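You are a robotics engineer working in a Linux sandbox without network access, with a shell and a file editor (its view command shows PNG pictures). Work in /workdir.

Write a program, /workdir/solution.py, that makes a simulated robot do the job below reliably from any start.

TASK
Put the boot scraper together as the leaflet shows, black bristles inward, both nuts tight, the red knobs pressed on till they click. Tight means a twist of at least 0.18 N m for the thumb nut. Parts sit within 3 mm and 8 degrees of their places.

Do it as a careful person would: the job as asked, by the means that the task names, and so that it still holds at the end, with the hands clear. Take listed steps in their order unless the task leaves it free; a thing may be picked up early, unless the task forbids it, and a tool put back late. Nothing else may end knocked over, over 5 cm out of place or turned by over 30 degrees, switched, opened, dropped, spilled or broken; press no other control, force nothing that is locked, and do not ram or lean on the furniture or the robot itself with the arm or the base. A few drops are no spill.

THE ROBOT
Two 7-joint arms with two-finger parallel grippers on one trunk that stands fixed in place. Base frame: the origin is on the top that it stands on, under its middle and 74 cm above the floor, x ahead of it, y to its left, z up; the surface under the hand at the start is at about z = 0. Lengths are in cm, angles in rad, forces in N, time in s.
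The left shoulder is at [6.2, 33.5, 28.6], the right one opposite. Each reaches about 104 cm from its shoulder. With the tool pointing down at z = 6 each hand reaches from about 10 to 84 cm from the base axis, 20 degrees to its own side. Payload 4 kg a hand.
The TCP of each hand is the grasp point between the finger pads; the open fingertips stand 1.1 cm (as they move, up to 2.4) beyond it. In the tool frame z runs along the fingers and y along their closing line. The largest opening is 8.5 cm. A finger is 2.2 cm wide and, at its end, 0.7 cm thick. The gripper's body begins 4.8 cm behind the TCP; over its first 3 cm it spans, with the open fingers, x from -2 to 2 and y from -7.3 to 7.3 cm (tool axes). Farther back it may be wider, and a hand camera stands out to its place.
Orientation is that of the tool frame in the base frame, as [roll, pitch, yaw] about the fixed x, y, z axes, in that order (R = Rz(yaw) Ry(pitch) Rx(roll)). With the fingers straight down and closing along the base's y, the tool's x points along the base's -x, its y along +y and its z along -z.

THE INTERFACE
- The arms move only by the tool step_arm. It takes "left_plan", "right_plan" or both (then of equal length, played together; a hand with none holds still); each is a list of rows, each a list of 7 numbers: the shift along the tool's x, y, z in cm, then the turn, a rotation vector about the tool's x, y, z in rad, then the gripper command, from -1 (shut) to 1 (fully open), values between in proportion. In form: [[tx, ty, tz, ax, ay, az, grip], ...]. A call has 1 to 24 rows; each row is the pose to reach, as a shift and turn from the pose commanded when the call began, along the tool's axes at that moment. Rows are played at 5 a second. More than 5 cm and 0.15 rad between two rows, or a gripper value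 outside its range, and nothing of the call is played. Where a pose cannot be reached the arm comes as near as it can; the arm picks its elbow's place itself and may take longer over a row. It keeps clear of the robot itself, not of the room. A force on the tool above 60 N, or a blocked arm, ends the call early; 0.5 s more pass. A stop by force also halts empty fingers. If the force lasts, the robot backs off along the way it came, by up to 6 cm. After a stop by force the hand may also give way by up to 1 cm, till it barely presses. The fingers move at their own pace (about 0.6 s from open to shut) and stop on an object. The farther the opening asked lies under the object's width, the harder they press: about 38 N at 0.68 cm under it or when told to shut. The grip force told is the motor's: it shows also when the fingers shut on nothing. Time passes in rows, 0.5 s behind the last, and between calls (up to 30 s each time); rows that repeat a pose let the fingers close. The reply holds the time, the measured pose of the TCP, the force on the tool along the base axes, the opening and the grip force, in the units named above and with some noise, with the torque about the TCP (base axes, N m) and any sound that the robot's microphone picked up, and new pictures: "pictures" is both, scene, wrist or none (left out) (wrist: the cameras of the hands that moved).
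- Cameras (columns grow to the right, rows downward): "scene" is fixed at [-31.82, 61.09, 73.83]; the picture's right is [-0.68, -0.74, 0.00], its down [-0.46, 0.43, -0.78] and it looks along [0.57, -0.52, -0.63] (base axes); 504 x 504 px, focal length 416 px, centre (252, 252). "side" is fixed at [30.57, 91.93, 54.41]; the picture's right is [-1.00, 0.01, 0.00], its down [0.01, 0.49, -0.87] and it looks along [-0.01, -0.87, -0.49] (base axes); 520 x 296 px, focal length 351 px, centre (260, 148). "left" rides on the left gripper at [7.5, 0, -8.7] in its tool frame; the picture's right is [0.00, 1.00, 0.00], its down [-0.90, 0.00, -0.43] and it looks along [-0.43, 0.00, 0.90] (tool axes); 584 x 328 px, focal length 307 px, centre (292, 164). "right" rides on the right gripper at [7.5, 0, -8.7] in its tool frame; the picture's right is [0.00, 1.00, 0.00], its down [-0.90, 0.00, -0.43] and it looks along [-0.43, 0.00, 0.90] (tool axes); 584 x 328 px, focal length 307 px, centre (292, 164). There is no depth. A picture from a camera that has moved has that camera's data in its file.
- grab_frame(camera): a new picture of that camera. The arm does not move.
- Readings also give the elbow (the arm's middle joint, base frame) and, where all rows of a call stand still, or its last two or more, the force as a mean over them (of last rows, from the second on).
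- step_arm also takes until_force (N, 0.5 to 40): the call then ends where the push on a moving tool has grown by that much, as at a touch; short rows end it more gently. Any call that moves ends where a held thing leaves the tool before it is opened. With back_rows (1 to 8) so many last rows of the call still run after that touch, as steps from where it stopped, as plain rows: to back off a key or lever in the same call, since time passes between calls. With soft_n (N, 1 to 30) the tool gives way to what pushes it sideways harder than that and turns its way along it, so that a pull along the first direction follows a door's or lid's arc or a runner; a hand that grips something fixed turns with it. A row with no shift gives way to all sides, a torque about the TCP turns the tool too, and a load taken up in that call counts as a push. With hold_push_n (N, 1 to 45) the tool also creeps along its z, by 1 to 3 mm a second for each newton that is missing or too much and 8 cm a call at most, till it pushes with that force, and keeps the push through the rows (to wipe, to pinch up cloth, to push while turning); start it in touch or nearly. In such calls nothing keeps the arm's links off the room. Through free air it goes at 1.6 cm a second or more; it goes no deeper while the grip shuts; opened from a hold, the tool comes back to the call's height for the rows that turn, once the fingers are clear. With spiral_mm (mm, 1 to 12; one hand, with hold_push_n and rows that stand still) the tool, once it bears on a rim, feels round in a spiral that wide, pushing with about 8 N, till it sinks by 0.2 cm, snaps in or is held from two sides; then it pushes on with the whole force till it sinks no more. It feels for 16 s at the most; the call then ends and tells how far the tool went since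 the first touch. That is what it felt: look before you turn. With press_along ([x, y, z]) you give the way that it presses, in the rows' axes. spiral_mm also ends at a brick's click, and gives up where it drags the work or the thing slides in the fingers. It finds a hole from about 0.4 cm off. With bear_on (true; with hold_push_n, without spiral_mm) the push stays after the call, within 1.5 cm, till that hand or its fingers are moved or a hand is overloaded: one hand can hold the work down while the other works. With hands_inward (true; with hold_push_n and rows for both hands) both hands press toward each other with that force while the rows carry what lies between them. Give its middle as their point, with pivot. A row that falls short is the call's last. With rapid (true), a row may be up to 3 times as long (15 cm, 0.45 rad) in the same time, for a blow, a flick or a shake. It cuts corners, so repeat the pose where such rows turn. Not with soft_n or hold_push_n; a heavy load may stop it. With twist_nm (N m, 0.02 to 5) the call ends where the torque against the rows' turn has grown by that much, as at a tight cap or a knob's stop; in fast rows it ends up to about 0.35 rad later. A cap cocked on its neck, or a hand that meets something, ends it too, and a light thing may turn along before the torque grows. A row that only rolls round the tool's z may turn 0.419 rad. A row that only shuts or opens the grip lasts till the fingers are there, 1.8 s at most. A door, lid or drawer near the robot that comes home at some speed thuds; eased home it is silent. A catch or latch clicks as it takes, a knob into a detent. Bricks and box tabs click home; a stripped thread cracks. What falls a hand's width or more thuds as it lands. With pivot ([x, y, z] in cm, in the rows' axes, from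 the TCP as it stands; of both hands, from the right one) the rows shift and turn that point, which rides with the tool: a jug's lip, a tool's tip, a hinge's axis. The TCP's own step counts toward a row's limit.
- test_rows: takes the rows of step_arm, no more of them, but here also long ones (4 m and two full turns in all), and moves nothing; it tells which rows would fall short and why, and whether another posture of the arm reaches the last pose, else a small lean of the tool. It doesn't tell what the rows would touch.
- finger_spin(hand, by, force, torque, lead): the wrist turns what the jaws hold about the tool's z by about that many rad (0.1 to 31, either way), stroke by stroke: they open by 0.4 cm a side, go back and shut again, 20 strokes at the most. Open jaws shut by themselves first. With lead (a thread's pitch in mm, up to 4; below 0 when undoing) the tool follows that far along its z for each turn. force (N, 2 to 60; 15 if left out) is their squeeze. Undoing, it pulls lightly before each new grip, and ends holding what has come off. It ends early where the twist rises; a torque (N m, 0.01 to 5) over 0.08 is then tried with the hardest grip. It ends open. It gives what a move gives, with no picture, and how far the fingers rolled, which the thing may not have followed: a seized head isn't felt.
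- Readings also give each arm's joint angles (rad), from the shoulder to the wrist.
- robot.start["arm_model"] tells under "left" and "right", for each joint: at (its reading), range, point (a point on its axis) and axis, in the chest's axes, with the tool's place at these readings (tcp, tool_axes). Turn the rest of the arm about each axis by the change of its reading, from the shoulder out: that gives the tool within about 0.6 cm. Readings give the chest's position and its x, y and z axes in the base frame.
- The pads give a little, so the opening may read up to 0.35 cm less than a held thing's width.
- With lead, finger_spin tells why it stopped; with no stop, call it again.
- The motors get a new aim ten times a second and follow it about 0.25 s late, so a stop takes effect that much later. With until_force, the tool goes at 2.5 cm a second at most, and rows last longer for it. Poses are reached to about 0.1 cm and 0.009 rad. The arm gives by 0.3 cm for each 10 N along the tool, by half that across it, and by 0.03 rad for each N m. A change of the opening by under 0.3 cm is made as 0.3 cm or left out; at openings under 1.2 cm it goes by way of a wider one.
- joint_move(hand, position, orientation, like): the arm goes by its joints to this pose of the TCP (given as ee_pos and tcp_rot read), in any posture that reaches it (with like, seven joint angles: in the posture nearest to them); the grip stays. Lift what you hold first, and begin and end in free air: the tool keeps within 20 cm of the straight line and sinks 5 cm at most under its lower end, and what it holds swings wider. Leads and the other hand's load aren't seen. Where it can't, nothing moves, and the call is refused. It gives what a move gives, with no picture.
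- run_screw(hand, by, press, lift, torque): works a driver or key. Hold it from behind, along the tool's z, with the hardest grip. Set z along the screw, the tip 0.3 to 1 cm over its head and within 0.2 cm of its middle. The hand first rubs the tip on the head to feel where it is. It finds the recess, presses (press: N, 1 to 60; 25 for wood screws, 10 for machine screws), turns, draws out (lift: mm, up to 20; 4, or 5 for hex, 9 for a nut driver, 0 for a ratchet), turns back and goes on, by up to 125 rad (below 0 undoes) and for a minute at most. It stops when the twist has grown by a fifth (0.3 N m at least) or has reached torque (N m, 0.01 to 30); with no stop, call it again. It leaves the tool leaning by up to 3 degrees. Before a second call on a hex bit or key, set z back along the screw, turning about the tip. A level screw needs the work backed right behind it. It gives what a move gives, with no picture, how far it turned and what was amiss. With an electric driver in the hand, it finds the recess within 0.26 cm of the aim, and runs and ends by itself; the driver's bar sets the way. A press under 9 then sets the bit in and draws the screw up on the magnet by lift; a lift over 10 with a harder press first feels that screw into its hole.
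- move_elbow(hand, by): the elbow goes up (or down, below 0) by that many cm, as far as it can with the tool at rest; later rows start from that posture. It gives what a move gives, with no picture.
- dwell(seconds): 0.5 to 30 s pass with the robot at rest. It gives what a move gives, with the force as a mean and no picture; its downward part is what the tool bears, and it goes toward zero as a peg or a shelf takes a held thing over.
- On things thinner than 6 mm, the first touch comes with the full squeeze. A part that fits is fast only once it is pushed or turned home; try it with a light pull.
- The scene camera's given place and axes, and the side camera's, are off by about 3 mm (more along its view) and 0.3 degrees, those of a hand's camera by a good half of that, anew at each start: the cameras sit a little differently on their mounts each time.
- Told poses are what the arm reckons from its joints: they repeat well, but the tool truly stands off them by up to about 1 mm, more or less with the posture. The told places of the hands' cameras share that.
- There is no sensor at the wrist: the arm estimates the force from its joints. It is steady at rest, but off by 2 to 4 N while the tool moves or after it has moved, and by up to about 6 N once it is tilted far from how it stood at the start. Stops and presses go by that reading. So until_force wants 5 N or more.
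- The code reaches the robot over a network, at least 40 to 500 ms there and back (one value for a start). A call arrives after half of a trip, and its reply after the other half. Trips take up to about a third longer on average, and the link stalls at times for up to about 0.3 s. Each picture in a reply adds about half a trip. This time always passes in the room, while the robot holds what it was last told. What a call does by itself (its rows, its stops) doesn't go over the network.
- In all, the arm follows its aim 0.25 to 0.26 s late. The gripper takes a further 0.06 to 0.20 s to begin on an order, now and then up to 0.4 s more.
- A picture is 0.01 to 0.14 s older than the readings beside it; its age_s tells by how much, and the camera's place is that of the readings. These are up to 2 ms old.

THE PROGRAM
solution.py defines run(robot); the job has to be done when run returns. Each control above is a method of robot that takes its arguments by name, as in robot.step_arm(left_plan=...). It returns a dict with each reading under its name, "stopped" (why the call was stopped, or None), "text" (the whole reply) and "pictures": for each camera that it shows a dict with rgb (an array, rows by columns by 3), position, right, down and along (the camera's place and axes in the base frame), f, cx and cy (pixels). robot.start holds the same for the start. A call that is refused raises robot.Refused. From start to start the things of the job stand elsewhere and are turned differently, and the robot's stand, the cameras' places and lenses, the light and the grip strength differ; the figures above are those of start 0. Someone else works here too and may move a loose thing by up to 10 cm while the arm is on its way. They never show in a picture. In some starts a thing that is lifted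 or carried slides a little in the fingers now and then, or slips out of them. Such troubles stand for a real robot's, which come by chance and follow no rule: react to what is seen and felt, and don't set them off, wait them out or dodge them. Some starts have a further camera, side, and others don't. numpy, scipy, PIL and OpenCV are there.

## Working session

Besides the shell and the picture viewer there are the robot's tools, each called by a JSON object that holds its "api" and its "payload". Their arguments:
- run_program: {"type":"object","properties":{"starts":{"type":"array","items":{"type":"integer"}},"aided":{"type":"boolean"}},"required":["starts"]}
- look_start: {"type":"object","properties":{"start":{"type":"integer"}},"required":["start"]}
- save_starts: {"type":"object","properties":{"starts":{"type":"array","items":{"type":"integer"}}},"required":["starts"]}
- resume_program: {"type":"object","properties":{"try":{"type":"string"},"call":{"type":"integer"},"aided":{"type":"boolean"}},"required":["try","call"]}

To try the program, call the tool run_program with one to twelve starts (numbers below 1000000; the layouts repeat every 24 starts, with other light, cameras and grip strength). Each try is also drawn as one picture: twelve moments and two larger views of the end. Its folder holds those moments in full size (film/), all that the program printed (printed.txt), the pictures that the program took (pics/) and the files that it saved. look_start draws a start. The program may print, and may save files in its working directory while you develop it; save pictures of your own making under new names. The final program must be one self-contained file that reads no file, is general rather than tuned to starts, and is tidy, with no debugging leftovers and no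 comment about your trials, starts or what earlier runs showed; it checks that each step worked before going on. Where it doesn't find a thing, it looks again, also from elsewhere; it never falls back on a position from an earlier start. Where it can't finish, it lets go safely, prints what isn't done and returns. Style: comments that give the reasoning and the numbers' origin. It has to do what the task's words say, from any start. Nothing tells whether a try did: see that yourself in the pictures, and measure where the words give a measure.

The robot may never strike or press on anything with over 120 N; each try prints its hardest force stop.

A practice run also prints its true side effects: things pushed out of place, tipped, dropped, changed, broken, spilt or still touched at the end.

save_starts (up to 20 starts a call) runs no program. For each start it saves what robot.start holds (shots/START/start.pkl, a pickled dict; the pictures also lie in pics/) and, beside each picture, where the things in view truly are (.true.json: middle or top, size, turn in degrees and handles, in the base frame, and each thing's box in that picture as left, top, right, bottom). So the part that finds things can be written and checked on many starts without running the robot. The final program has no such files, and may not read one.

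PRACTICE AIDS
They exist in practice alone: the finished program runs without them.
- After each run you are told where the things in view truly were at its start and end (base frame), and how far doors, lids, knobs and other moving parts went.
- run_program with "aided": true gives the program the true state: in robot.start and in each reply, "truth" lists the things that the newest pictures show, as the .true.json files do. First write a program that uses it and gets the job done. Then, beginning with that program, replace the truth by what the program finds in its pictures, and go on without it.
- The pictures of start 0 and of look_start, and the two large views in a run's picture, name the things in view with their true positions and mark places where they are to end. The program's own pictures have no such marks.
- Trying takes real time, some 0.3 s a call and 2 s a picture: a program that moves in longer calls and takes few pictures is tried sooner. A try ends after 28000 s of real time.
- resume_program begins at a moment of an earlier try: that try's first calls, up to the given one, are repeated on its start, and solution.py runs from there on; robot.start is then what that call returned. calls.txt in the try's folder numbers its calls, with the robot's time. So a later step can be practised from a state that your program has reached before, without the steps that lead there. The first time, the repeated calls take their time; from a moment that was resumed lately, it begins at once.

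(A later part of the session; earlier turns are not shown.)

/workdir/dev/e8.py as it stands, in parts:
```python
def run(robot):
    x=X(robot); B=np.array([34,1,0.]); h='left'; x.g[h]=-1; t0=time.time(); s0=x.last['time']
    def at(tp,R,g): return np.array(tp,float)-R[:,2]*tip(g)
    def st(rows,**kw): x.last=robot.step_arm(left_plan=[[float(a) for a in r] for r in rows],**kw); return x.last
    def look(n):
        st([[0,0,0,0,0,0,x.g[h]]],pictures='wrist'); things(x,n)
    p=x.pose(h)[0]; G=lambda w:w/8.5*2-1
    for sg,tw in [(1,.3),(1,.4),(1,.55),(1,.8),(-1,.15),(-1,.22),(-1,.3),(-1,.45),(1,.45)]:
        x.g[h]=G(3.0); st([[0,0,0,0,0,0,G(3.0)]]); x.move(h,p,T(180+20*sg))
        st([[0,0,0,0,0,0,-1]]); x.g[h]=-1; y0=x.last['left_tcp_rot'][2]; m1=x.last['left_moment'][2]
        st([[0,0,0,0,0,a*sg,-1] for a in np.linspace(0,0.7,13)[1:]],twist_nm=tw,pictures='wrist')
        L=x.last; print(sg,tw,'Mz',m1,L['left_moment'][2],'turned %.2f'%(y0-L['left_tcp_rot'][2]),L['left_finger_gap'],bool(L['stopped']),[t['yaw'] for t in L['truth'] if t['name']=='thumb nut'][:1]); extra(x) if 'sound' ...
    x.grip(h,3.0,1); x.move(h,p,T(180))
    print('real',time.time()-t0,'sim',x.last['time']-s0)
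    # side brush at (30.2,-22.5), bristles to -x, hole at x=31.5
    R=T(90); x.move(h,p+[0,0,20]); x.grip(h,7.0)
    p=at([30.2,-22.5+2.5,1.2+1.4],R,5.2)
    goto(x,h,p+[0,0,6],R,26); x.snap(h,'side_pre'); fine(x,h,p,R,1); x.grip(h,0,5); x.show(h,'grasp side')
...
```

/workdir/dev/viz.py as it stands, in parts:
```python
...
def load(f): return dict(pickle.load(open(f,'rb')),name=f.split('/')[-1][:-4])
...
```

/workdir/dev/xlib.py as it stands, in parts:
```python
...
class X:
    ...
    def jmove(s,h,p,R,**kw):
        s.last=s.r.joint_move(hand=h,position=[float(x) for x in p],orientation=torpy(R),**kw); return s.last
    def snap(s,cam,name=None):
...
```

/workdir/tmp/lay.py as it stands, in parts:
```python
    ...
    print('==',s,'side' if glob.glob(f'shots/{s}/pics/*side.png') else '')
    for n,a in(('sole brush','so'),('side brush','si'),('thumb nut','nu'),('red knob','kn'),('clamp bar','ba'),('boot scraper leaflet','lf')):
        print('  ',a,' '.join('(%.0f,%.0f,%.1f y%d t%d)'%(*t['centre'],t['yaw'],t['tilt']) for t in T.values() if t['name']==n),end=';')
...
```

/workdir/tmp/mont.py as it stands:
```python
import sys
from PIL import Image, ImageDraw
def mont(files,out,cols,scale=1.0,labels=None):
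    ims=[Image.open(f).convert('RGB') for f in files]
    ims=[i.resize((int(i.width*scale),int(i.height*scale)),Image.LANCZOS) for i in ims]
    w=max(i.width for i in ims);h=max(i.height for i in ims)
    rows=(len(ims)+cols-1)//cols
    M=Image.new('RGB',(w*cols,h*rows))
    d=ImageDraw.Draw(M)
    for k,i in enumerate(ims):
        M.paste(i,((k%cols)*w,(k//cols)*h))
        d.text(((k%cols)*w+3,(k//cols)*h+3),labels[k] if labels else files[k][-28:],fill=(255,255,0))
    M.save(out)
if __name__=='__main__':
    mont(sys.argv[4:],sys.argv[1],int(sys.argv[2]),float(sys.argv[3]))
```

View /workdir/tmp/a.png

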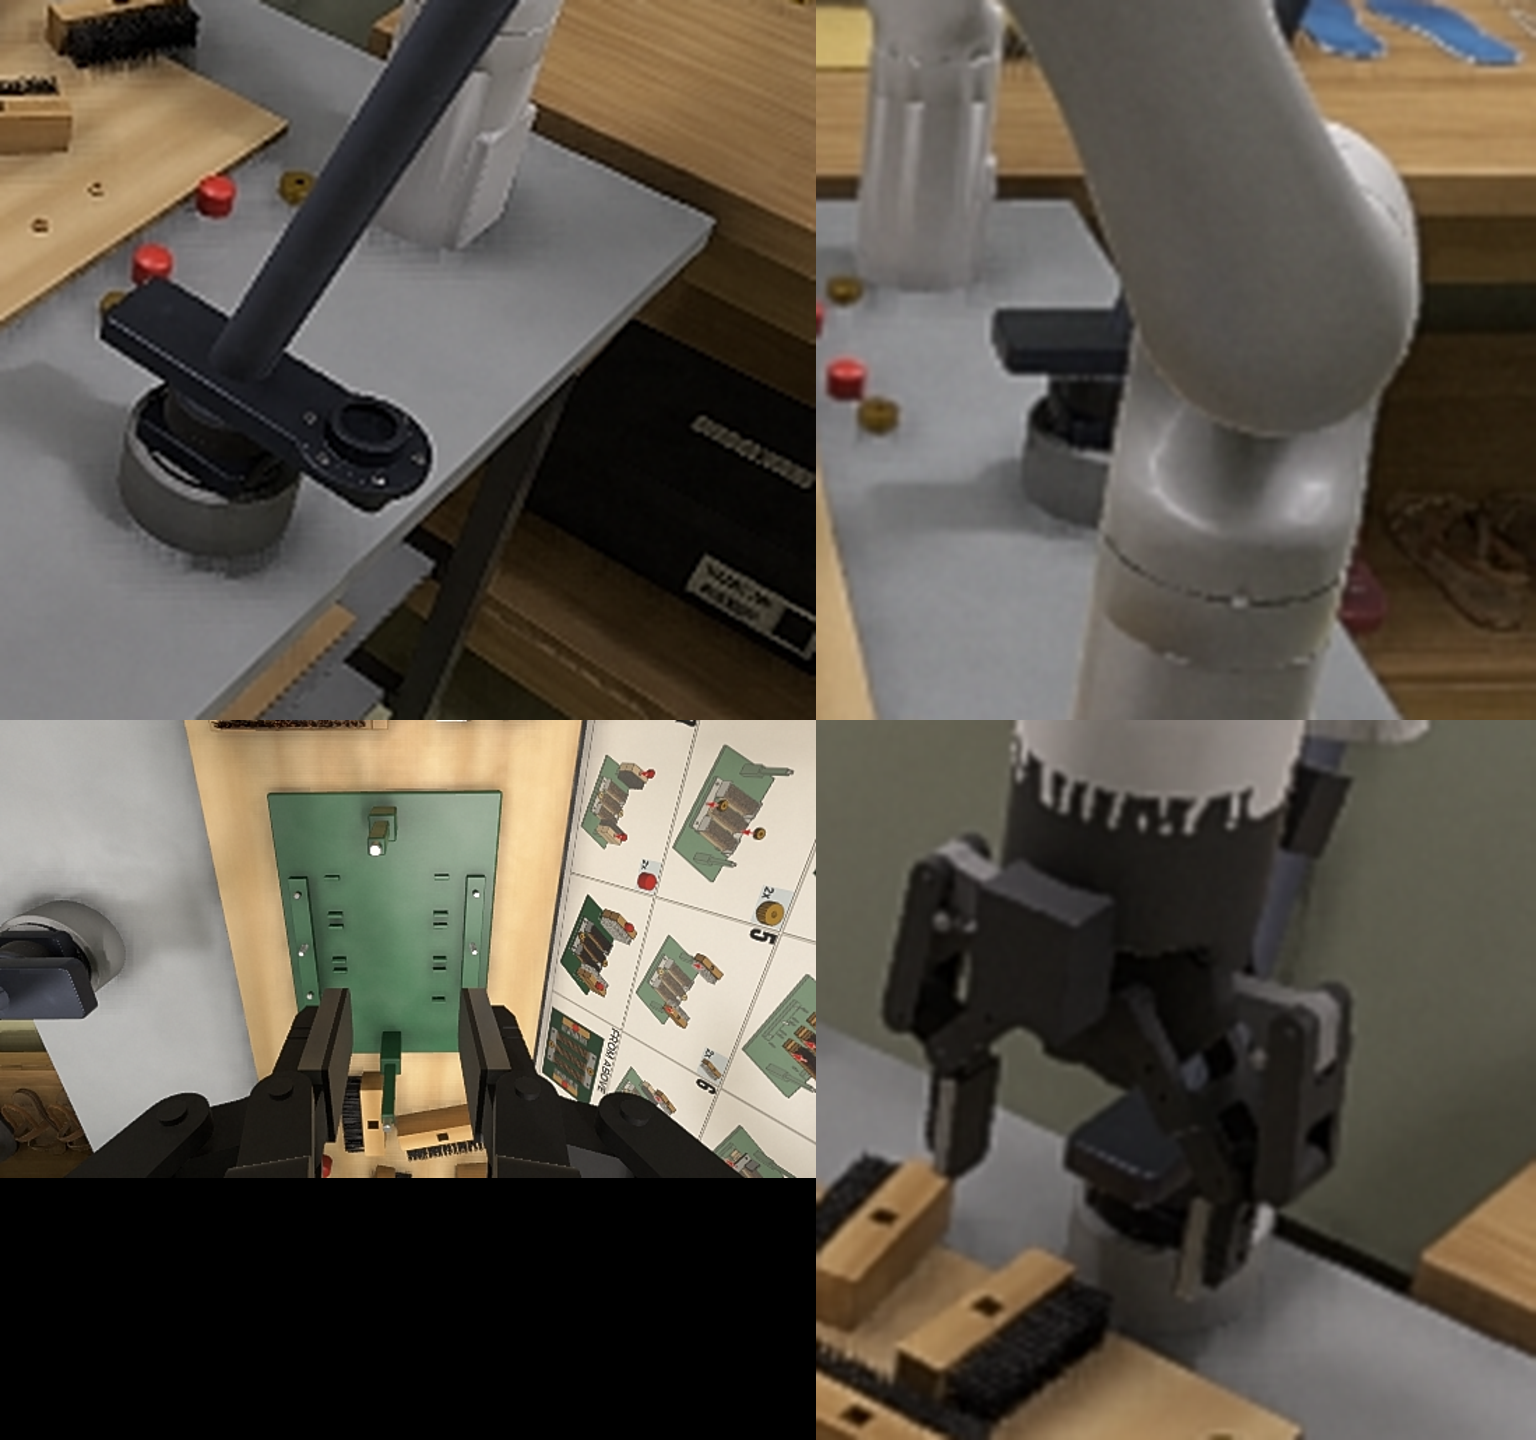

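```bash
mkdir -p /workdir/dev/src; cd /workdir/dev/src; cat > 00_head.py <<'E'
"""Puts the boot scraper together as its leaflet shows.

Order: three sole brushes, two clamp bars, two thumb nuts, two lower and two
upper side brushes, two red knobs.

Every thing is a model of boxes and cylinders. The same models are matched to
the hand cameras' pictures, to find the things, and tested against the arms, to
plan grasps and paths. Each part is looked at before it is taken, in the hand,
and on its seat. A part that lies badly is first put down the right way up.

Lengths are in cm, forces in N, angles in rad; a pose is a 4 x 4 matrix.
"""
import functools
import heapq
import itertools

import cv2
import numpy as np
from scipy import ndimage
from scipy.spatial.transform import Rotation

E
cat > 10_poses.py <<'E'

# ------------------------------------------------------------------ poses

DEG = np.pi / 180
X, Y, Z = np.eye(3)


def turn(axis, angle=1.0):
    """Rotation by angle * |axis|; an array of angles gives an array of poses."""
    vector = np.asarray(angle, float)[..., None] * np.asarray(axis, float)
    pose = np.tile(np.eye(4), vector.shape[:-1] + (1, 1))
    matrix = Rotation.from_rotvec(vector.reshape(-1, 3)).as_matrix()
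    pose[..., :3, :3] = matrix.reshape(vector.shape[:-1] + (3, 3))
    return pose


def shift(x, y, z):
    pose = np.eye(4)
    pose[:3, 3] = x, y, z
    return pose


def frame(z_axis, x_hint, origin):
    """The pose with this z axis whose x axis is nearest to the hint."""
    z_axis = unit(z_axis)
    y_axis = np.cross(z_axis, x_hint)
    if np.linalg.norm(y_axis) < 1e-6:
        y_axis = np.cross(z_axis, np.roll(x_hint, 1))
    y_axis = unit(y_axis)
    pose = shift(*origin)
    pose[:3, :3] = np.column_stack([np.cross(y_axis, z_axis), y_axis, z_axis])
    return pose


def inverse(pose):
    return np.linalg.inv(pose)


def apply(pose, points):
    """Points (n x 3) or one point, moved by one pose or by each of several."""
    points = np.asarray(points, float)
    origin = pose[..., :3, 3] if points.ndim == 1 else pose[..., None, :3, 3]
    return points @ np.swapaxes(pose[..., :3, :3], -1, -2) + origin


def unit(vectors):
    vectors = np.asarray(vectors, float)
    return vectors / (np.linalg.norm(vectors, axis=-1, keepdims=True) + 1e-12)


def length(vectors):
    return np.linalg.norm(vectors, axis=-1)


def angle_between(a, b):
    return np.arccos(np.clip(np.sum(unit(a) * unit(b), axis=-1), -1, 1))


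def rotation_vector(pose):
    return Rotation.from_matrix(pose[..., :3, :3]).as_rotvec()


def twisted(pose, twist, centre):
    """The pose turned by twist[3:] about a point, then shifted by twist[:3]."""
    return shift(*(centre + twist[:3])) @ turn(twist[3:]) @ shift(*-centre) @ pose


def twist_between(start, end, centre):
    """The twist about this point that takes one pose to the other."""
    motion = end @ inverse(start)
    return np.r_[apply(motion, centre) - centre, rotation_vector(motion)]


def circle(count):
    return np.arange(count) * 2 * np.pi / count


def spaced(low, high, step):
    """From low to high, both included, at most a step apart."""
    return np.linspace(low, high, int(np.ceil(abs(high - low) / step - 1e-9)) + 1)

E
cat > 20_shapes.py <<'E'

# ----------------------------------------------------------------- shapes

PAINTS = (OTHER, TABLE, WOOD, GREEN, RED, BRASS, STEEL, BLACK, BROWN, HOLE,
          ROBOT) = range(11)


class Shape:
    """A union of painted solids: boxes, and cylinders along their own z."""

    def __init__(self, poses=(), halves=(), rounds=(), paints=()):
        self.poses = np.reshape(poses, (-1, 4, 4))
        self.halves = np.reshape(halves, (-1, 3))
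        self.rounds = np.array(rounds, bool)
        self.paints = np.array(paints, int)

    def _fields(self):
        return self.poses, self.halves, self.rounds, self.paints

    def __len__(self):
        return len(self.paints)

    def __getitem__(self, which):
        return Shape(*(field[which] for field in self._fields()))

    def __add__(self, other):
        return Shape(*map(np.concatenate, zip(self._fields(), other._fields())))

    def at(self, pose):
        return Shape(pose @ self.poses, self.halves, self.rounds, self.paints)

    def bounds(self):
        """The lower and upper corner of each solid's upright bounding box."""
        extent = np.einsum('kij,kj->ki', np.abs(self.poses[:, :3, :3]), self.halves)
        return self.poses[:, :3, 3] - extent, self.poses[:, :3, 3] + extent

    def near(self, points, reach):
        """The solids that may lie within this reach of the points."""
        points = np.reshape(points, (-1, 3))
        low, high = self.bounds()
        return self[np.all((low < points.max(0) + reach) & (high > points.min(0) - reach), 1)]

    def _local(self, points):
        return (points - self.poses[:, None, :3, 3]) @ self.poses[:, :3, :3]

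    def distances(self, points):
        """Signed distance of each point (columns) from each solid (rows)."""
        local = self._local(points)
        out = np.abs(local) - self.halves[:, None]
        radial = length(local[self.rounds, :, :2]) - self.halves[self.rounds, :1]
        out[self.rounds, :, 0], out[self.rounds, :, 1] = radial, -np.inf
        return length(np.maximum(out, 0)) + np.minimum(out.max(-1), 0)

    def clearance(self, points, radii=0.0, enough=3.0):
        """The least gap between the shape and these balls, capped at `enough`."""
        solids = self.near(points, enough + np.max(radii))
        if not len(solids):
            return enough
        gaps = solids.distances(points.reshape(-1, 3)).min(0).reshape(points.shape[:-1])
        return min(enough, float(np.min(gaps - radii)))

    def spans(self, origin, rays):
        """Where each ray (columns) enters and leaves each solid (rows); inf for a miss."""
        start = self._local(origin[None])
        along = rays @ self.poses[:, :3, :3]
        along = np.where(np.abs(along) < 1e-9, 1e-9, along)
        middle, half = -start / along, self.halves[:, None] / np.abs(along)
        enter, leave = (middle - half).max(-1), (middle + half).min(-1)
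        k = self.rounds
        square = np.sum(along[k, :, :2] ** 2, -1)
        nearest = -np.sum(start[k, :, :2] * along[k, :, :2], -1) / square
        chord = nearest ** 2 - (np.sum(start[k, :, :2] ** 2, -1) - self.halves[k, :1] ** 2) / square
        chord = np.sign(chord) * np.sqrt(np.abs(chord))
        enter[k], leave[k] = np.maximum(enter[k], nearest - chord), np.minimum(leave[k], nearest + chord)
        miss = (leave < enter) | (leave < 0)
        return np.where(miss, np.inf, enter), np.where(miss, np.inf, leave)

    def cast(self, origin, rays):
        """Depth and paint of what each ray meets first; inf and OTHER for nothing."""
        if not len(self):
            return np.full(len(rays), np.inf), np.full(len(rays), OTHER)
        enter = self.spans(origin, rays)[0]
        depth = enter.min(0)
        return depth, np.where(np.isfinite(depth), self.paints[enter.argmin(0)], OTHER)

    def surface(self, step):
        """Points on the solids' surfaces, at most a step apart."""
        clouds = []
        for pose, half, is_round in zip(self.poses, self.halves, self.rounds):
            if is_round:
                around = turn(Z, circle(max(8, int(2 * np.pi * half[0] / step) + 1)))
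                ring = apply(around, X * half[0])
                points = [ring + z * Z for z in spaced(-half[2], half[2], step)]
                points += [ring[::2] / 2 + z * Z for z in (-half[2], half[2])]
                points = np.concatenate(points)
            else:
                points = np.array(list(itertools.product(*(spaced(-h, h, step) for h in half))))
                points = points[np.any(np.abs(points) > half - 1e-6, 1)]
            clouds.append(apply(pose, points))
        return np.concatenate(clouds)


def box(paint, *spans):
    """A box from three spans (from, to); a single number h stands for (-h, h)."""
    spans = np.array([(-s, s) if np.isscalar(s) else s for s in spans], float)
    return Shape(shift(*spans.mean(1)), np.ptp(spans, axis=1) / 2, [False], [paint])


def rod(paint, radius, start, end):
    start, end = np.array(start, float), np.array(end, float)
    return Shape(frame(end - start, X, (start + end) / 2),
                 [radius, radius, length(end - start) / 2], [True], [paint])


def peg(paint, radius, x, y, bottom, top):
    return rod(paint, radius, (x, y, bottom), (x, y, top))


def union(shapes):
    return sum(shapes, Shape())

E
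cat > 30_models.py <<'E'

# ----------------------------------------------------------------- models
# All sizes were measured in close pictures from the hand cameras.

# The scraper's frame: origin on the table under the plate's middle, x along the
# sole brushes and toward the leaflet, y along the line of the two posts.
BOARD_X, BOARD_Y, BOARD_TOP = 17.0, 44.0, 1.2
PLATE_X, PLATE_Y, PLATE_TOP = 10.4, 14.4, 2.4
LEDGE_TOP, STUD_X, STUD_TOP, PIN_Y = 3.4, 8.4, 5.2, 5.5
SOLE_PITCH = 5.0
POST_Y, PEDESTAL_TOP, POST_TOP, TIP_TOP = 12.2, 7.4, 14.3, 15.4
SIGNS = (1, -1)


def scraper_base():
    solids = [box(GREEN, PLATE_X, PLATE_Y, (BOARD_TOP, PLATE_TOP))]
    for s in SIGNS:
        solids += [box(GREEN, (s * 7.55, s * 9.27), 7.0, (PLATE_TOP, LEDGE_TOP)),
                   peg(STEEL, 0.3, s * STUD_X, 0, LEDGE_TOP, STUD_TOP),
                   box(GREEN, 1.08, 1.08, (PLATE_TOP, PEDESTAL_TOP)).at(shift(0, s * POST_Y, 0)),
                   box(GREEN, 0.59, 0.59, (PEDESTAL_TOP, POST_TOP)).at(shift(0, s * POST_Y, 0)),
                   peg(STEEL, 0.37, 0, s * POST_Y, POST_TOP, TIP_TOP)]
        for t in SIGNS:
            solids.append(peg(STEEL, 0.29, s * STUD_X, t * PIN_Y, LEDGE_TOP, 4.1))
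            solids += [box(GREEN, (s * 4.5, s * 5.9), (y + t * 1.66, y + t * 2.0), (PLATE_TOP, 3.05))
                       for y in (-SOLE_PITCH, 0, SOLE_PITCH)]
    return union(solids)


BASE = scraper_base()
BOARD = box(WOOD, BOARD_X, BOARD_Y, (-1, BOARD_TOP))
WALL_X = 38.0
TABLE_TOP = box(TABLE, (-60, WALL_X), 90, (-4, 0))
# Keep-out zones of the work station: the leaflet, an A-frame 42 wide whose front
# rises 26.5 over 14.5 from the board's edge; the wall behind it; and the laundry
# basket, 13 high, beyond the board's left end.
LEAFLET = (box(OTHER, (0, 30.4), 21.2, (-3, 0)).at(shift(17.4, 0, 0) @ turn(Y, -61 * DEG))
           + box(OTHER, (31.5, WALL_X), 21.2, (0, 26.5)))
STATION = (LEAFLET + box(OTHER, (WALL_X, WALL_X + 20), 150, (-4, 150))
           + box(OTHER, (-18, 13), (45, 64), (0, 13)))

# Each part's long axis is its x, and z is up when it sits on the scraper.
SOLE_SHAPE = (box(WOOD, 7.45, 1.6, (0, 1.0)) + box(WOOD, 6.3, 1.6, (1.0, 1.8))
              + box(BROWN, 5.85, 1.35, (1.8, 4.4)))
BAR_SHAPE = (box(STEEL, 7.0, (-1.0, 1.9), (0, 0.3))
             + union(box(STEEL, (s * 2.8, s * 7.0), (1.6, 1.9), (0.3, 3.0)) for s in SIGNS)
             + union(peg(HOLE, 0.33, x, 0, -0.005, 0.305) for x in (-PIN_Y, 0, PIN_Y)))
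NUT_SHAPE = (peg(BRASS, 1.32, 0, 0, 0.6, 1.6) + peg(BRASS, 0.7, 0, 0, 0, 0.6)
             + peg(HOLE, 0.3, 0, 0, -0.005, 1.605))
SIDE_SHAPE = (box(WOOD, 5.5, 1.3, 1.7) + box(BLACK, 5.1, (1.3, 3.9), 1.38)
              + box(HOLE, 0.675, 0.675, 1.705))
KNOB_SHAPE = peg(RED, 1.3, 0, 0, 0, 2.1) + peg(HOLE, 0.4, 0, 0, -0.005, 1.1)

# The robot's own fixed parts, in its base frame: the mast with its foot and
# bracket, and the two arms' columns.
MAST = (peg(ROBOT, 4.7, 0, 0, 0, 7.5) + box(ROBOT, (-13.5, 7.0), 2.6, (7.5, 9.8))
        + rod(ROBOT, 1.8, (0, 0, 8), (-25, 0, 70)))
SHOULDERS = {'left': np.array([6.0, 33.0, 28.58]), 'right': np.array([6.0, -33.0, 28.58])}
COLUMNS = union(peg(ROBOT, 4.7, x, y, 0, 22) + peg(ROBOT, 6.0, x, y, 22, z + 4.6)
                for x, y, z in SHOULDERS.values())

# The gripper, in the tool frame.
OPEN, PAD_LENGTH, PAD_HALF = 8.5, 3.75, 1.1
CAMERA = frame((-0.432, 0, 0.902), Y, (7.5, 0, -8.7))
WRIST_BODY = (peg(ROBOT, 3.9, 0, 0, -26, -10) + box(ROBOT, (-5.5, -3), 1.7, (-12, -8.2))
              + box(ROBOT, (3.7, 9.8), 1.8, (-12.5, -8.2))
              + box(ROBOT, (3.7, 8), 4.5, (-16.5, -13.5)))


def fingertip(gap):
    """How far the tips stand beyond the TCP: each finger swings on a 5.7 cm link."""
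    return 1.08 + 0.95 * (np.sqrt(5.715 ** 2 - (gap / 2 - 0.49) ** 2) - 4.3)


def fingers(gap):
    """Pad, finger, knuckle and outer link of each side, and the palm."""
    tip, y = fingertip(gap), gap / 2
    solids = [box(ROBOT, 2.0, 3.8, (-10, -4.8))]
    for s in SIGNS:
        knuckle = np.array([0, s * (y + 2.45), tip - 5.0])
        hinge = np.array([0, s * (5.5 + 0.11 * gap), -6.3 - 0.3 * gap])
        link = box(ROBOT, 1.6, 0.7, (-0.6, length(hinge - knuckle) + 0.6))
        solids += [box(ROBOT, PAD_HALF, (s * y, s * (y + 0.7)), (tip - PAD_LENGTH, tip)),
                   box(ROBOT, 0.8, (s * (y + 0.7), s * (y + 1.35)), (tip - 4.3, tip - 0.6)),
                   box(ROBOT, 1.5, (s * y, s * (y + 3.15)), (tip - 5.8, tip - 4.3)),
                   link.at(frame(hinge - knuckle, X, knuckle)),
                   box(ROBOT, 1.9, (s * max(y - 1.5, 0), s * (y + 2.4)), (-7, tip - 5.0))]
    return union(solids)


@functools.lru_cache(None)
def gripper_balls(gap):
    """Points and radii that stand for the gripper in clearance tests.

    They lie densely on the fingertips, which work among thin pins. Elsewhere
    they are sparse and have a radius to make up for it.
    """
    shape = fingers(gap)
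    at_tip = shape.poses[:, 2, 3] > fingertip(gap) - 3
    clouds = shape[at_tip].surface(0.75), shape[~at_tip].surface(1.6), WRIST_BODY.surface(3.0)
    radii = np.repeat([0, 0.1, 0.5], [len(cloud) for cloud in clouds])
    return np.concatenate(clouds), radii

E
cd /workdir; cat > dev/lib.py <<'E'
import glob,pickle,json,sys,types,numpy as np
from PIL import Image,ImageDraw
np.set_printoptions(precision=3,suppress=True,linewidth=200)
for _f in sorted(glob.glob('/workdir/dev/src/*.py')): exec(compile(open(_f).read(),_f,'exec'))
def start(s): return pickle.load(open(f'/workdir/shots/{s}/start.pkl','rb'))
def truths(s):
    T={}
    for f in sorted(glob.glob(f'/workdir/shots/{s}/pics/*.true.json')):
        for t in json.load(open(f))['things']: T[(t['name'],tuple(t['centre']))]=t
    return list(T.values())
def true_base(T):
    l=[t for t in T if 'leaflet' in t['name']][0]
    R=turn(Z,(l['yaw']+90)*DEG); c=np.array(l['centre'])-27.3*R[:3,0]
    return shift(c[0],c[1],0)@R
TK={'sole brush':(SOLE_SHAPE,90,(0,0,2.2)),'clamp bar':(BAR_SHAPE,0,(0,.45,1.5)),'side brush':(SIDE_SHAPE,-90,(0,1.3,0)),'thumb nut':(NUT_SHAPE,0,(0,0,.8)),'red knob':(KNOB_SHAPE,0,(0,0,1.05))}
def true_pose(t):
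    _,a,c=TK[t['name']]
    return shift(*t['centre'])@turn(Z,(t['yaw']+a)*DEG)@shift(*-np.array(c))
def tool_pose(d,h):
    T=shift(*d[h+'_ee_pos']); T[:3,:3]=Rotation.from_euler('xyz',d[h+'_tcp_rot']).as_matrix(); return T
def stack(ims,out,cols=1):
    rows=[ims[i:i+cols] for i in range(0,len(ims),cols)]
    W=max(sum(i.width for i in r) for r in rows); H=sum(max(i.height for i in r) for r in rows)
    M=Image.new('RGB',(W,H)); y=0
    for r in rows:
        x=0
        for i in r: M.paste(i,(x,y)); x+=i.width
        y+=max(i.height for i in r)
    M.save(out)
def outline(P,shape,s=2,crop=None):
    """picture with the shape's solid boundaries drawn"""
    H,W=P['rgb'].shape[:2]; crop=crop or (0,0,W,H)
    u,v=np.meshgrid((np.arange(crop[0]*s,crop[2]*s)+.5)/s,(np.arange(crop[1]*s,crop[3]*s)+.5)/s)
    rays=(np.array(P['along'])+((u-P['cx'])/P['f'])[...,None]*np.array(P['right'])+((v-P['cy'])/P['f'])[...,None]*np.array(P['down'])).reshape(-1,3)
    best=np.full(len(rays),np.inf); idx=np.full(len(rays),-1)
    for k in range(len(shape)):
        e=shape[k:k+1].spans(np.array(P['position'],float),rays)[0][0]; e[e<0]=np.inf; m=e<best; best[m]=e[m]; idx[m]=k
    idx=idx.reshape(u.shape); e=np.zeros(u.shape,bool); e[1:]|=idx[1:]!=idx[:-1]; e[:,1:]|=idx[:,1:]!=idx[:,:-1]
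    im=np.array(Image.fromarray(P['rgb']).crop(crop).resize(u.shape[::-1],Image.BICUBIC)); im[e]=(0,255,255)
    return Image.fromarray(im)
E
cat > tmp/t1.py <<'E'
import sys; sys.path.insert(0,'/workdir/dev')
from lib import *
d=start(0); T=truths(0); B=true_base(T)
W=(BASE+BOARD+LEAFLET+STATION[3:]).at(B)+MAST+COLUMNS+union(TK[t['name']][0].at(true_pose(t)) for t in T if t['name'] in TK)+union((fingers(8.5)+WRIST_BODY).at(tool_pose(d,h)) for h in SHOULDERS)
ims=[outline(d['pictures']['scene'],W),outline(d['pictures']['side'],W,3,(30,0,450,296))]
stack(ims,'/workdir/tmp/a.png',2)
ims=[]
for g in('00','26','52','85'):
    P=pickle.load(open(f'/workdir/runs/005_start4/own_{g}.pkl','rb')); r=P['read']
    h=min(SHOULDERS,key=lambda h:length(np.array(r[h+'_ee_pos'])-P['position'])); P['rgb']=(255*(P['rgb']/255)**.55).astype(np.uint8)
    ims.append(outline(P,fingers(r[h+'_finger_gap']).at(tool_pose(r,h)),2,(100,170,584,328)))
stack(ims,'/workdir/tmp/b.png',2)
print(len(gripper_balls(3.0)[0]))
E
python3 tmp/t1.py
```

```text
645
```

View /workdir/tmp/a.png

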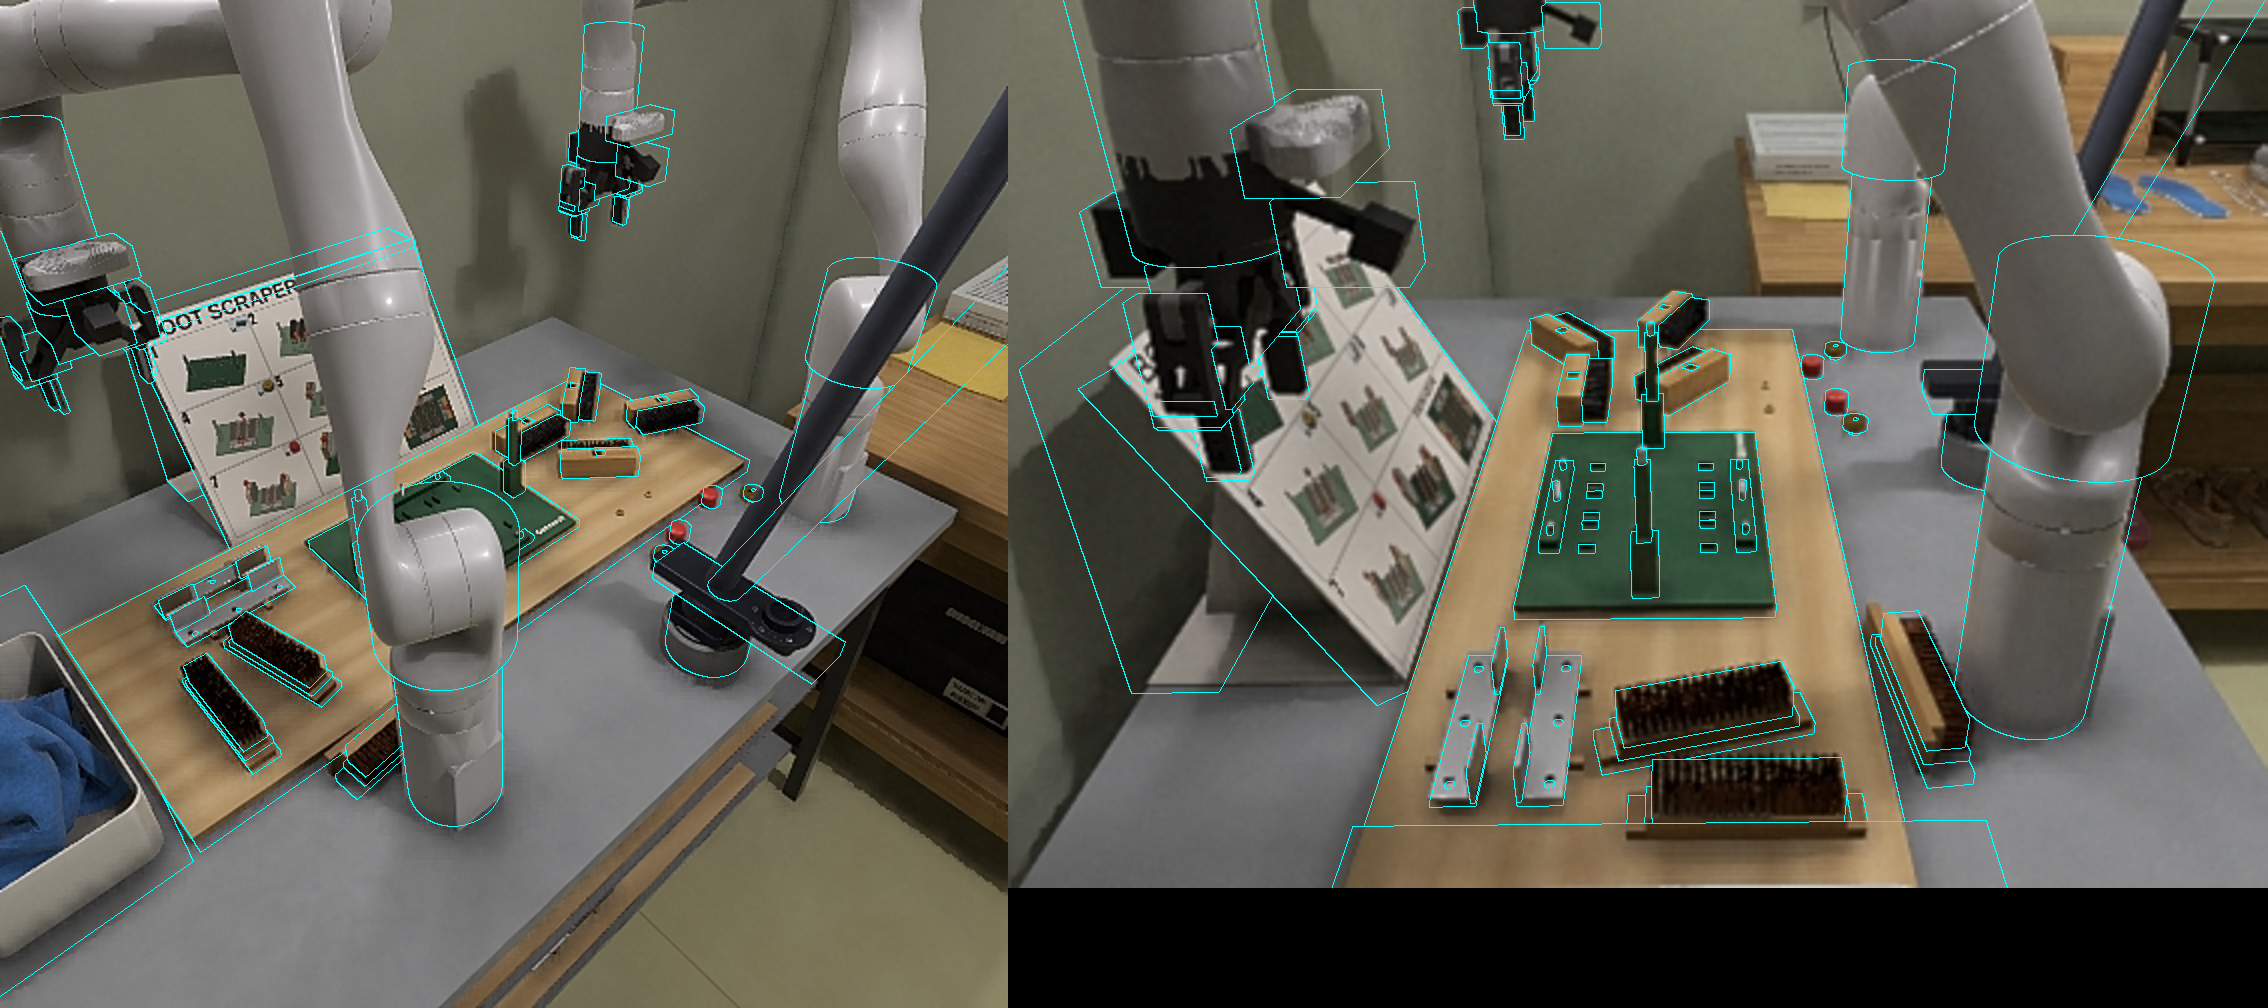

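View /workdir/tmp/b.png

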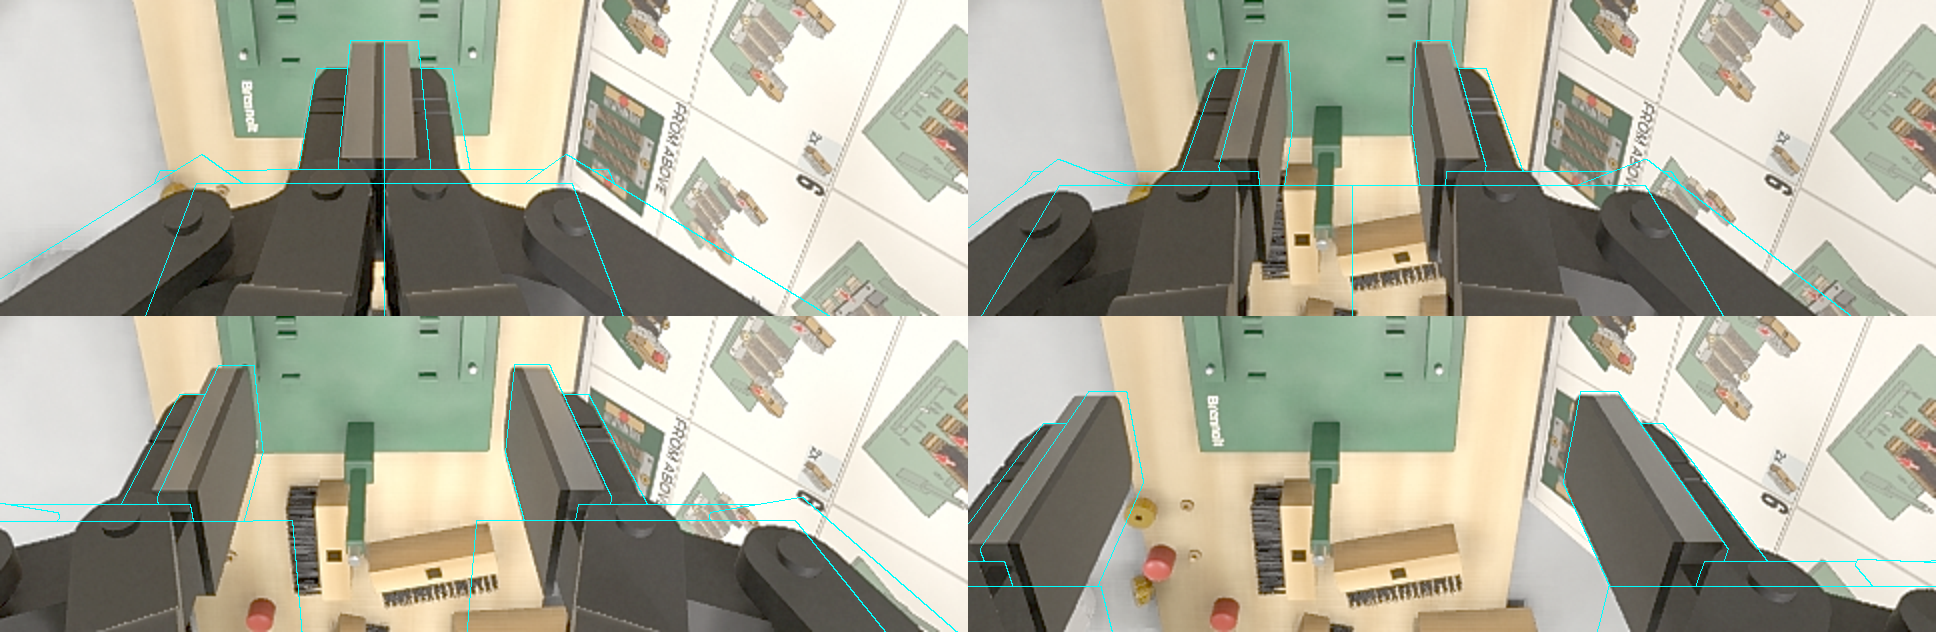

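```bash
cd /workdir; cat > tmp/t1.py <<'E'
import sys; sys.path.insert(0,'/workdir/dev')
from lib import *
d=start(0)
def on_y(P,u,v,y=0):
    r=np.array(P['along'])+(u-P['cx'])/P['f']*np.array(P['right'])+(v-P['cy'])/P['f']*np.array(P['down']); c=np.array(P['position']); return c+r*(y-c[1])/r[1]
S=d['pictures']['scene']; D=d['pictures']['side']
for u,v in((360,289),(430,175),(504,62)): print('pole',on_y(S,u,v))
for u,v in((30+(2098-1008)/3,160/3),(30+(2160-1008)/3,0)): print('pole side',on_y(D,u,v))
print('bracket front top',on_y(S,332,275),on_y(S,391,306),on_y(S,408,314)); print(on_y(D,30+(1925-1008)/3,368/3,2.5),on_y(D,30+(1928-1008)/3,397/3,2.5))
print(on_y(S,504,45),on_y(S,504,80))
print(d['arm_model']['left']['point'],d['arm_model']['right']['point'])
E
python3 tmp/t1.py; python3 tmp/mont.py tmp/a.png 3 1.1 runs/005_start4/front_{00,26,42,52,85}.png runs/005_start4/side_near.png
```

```text
pole [ 0.13  -0.    10.708]
pole [-7.342  0.    41.377]
pole [-12.215   0.     59.286]
pole side [-5.476  0.    31.073]
pole side [-8.124  0.    44.028]
bracket front top [7.69  0.    9.733] [-7.465  0.    11.304] [-11.217   0.     11.924]
[ 8.188  2.5   12.305] [7.579 2.5   9.257]
[-11.524  -0.     61.136] [-12.97    0.     57.265]
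[[6.0, 33.0, -12.83], [6.19, 33.5, 0.0], [16.48, 30.35, 18.09], [26.79, 26.06, 35.93], [44.95, 35.42, 31.79], [54.07, 40.44, 29.82], [54.1, 40.44, 13.07]] [[6.0, -33.0, -12.83], [5.67, -33.43, 0.0], [13.74, -40.47, 18.12], [22.03, -46.47, 36.51], [40.45, -37.71, 32.16], [49.89, -33.52, 29.8], [49.89, -33.5, 13.06]]
```

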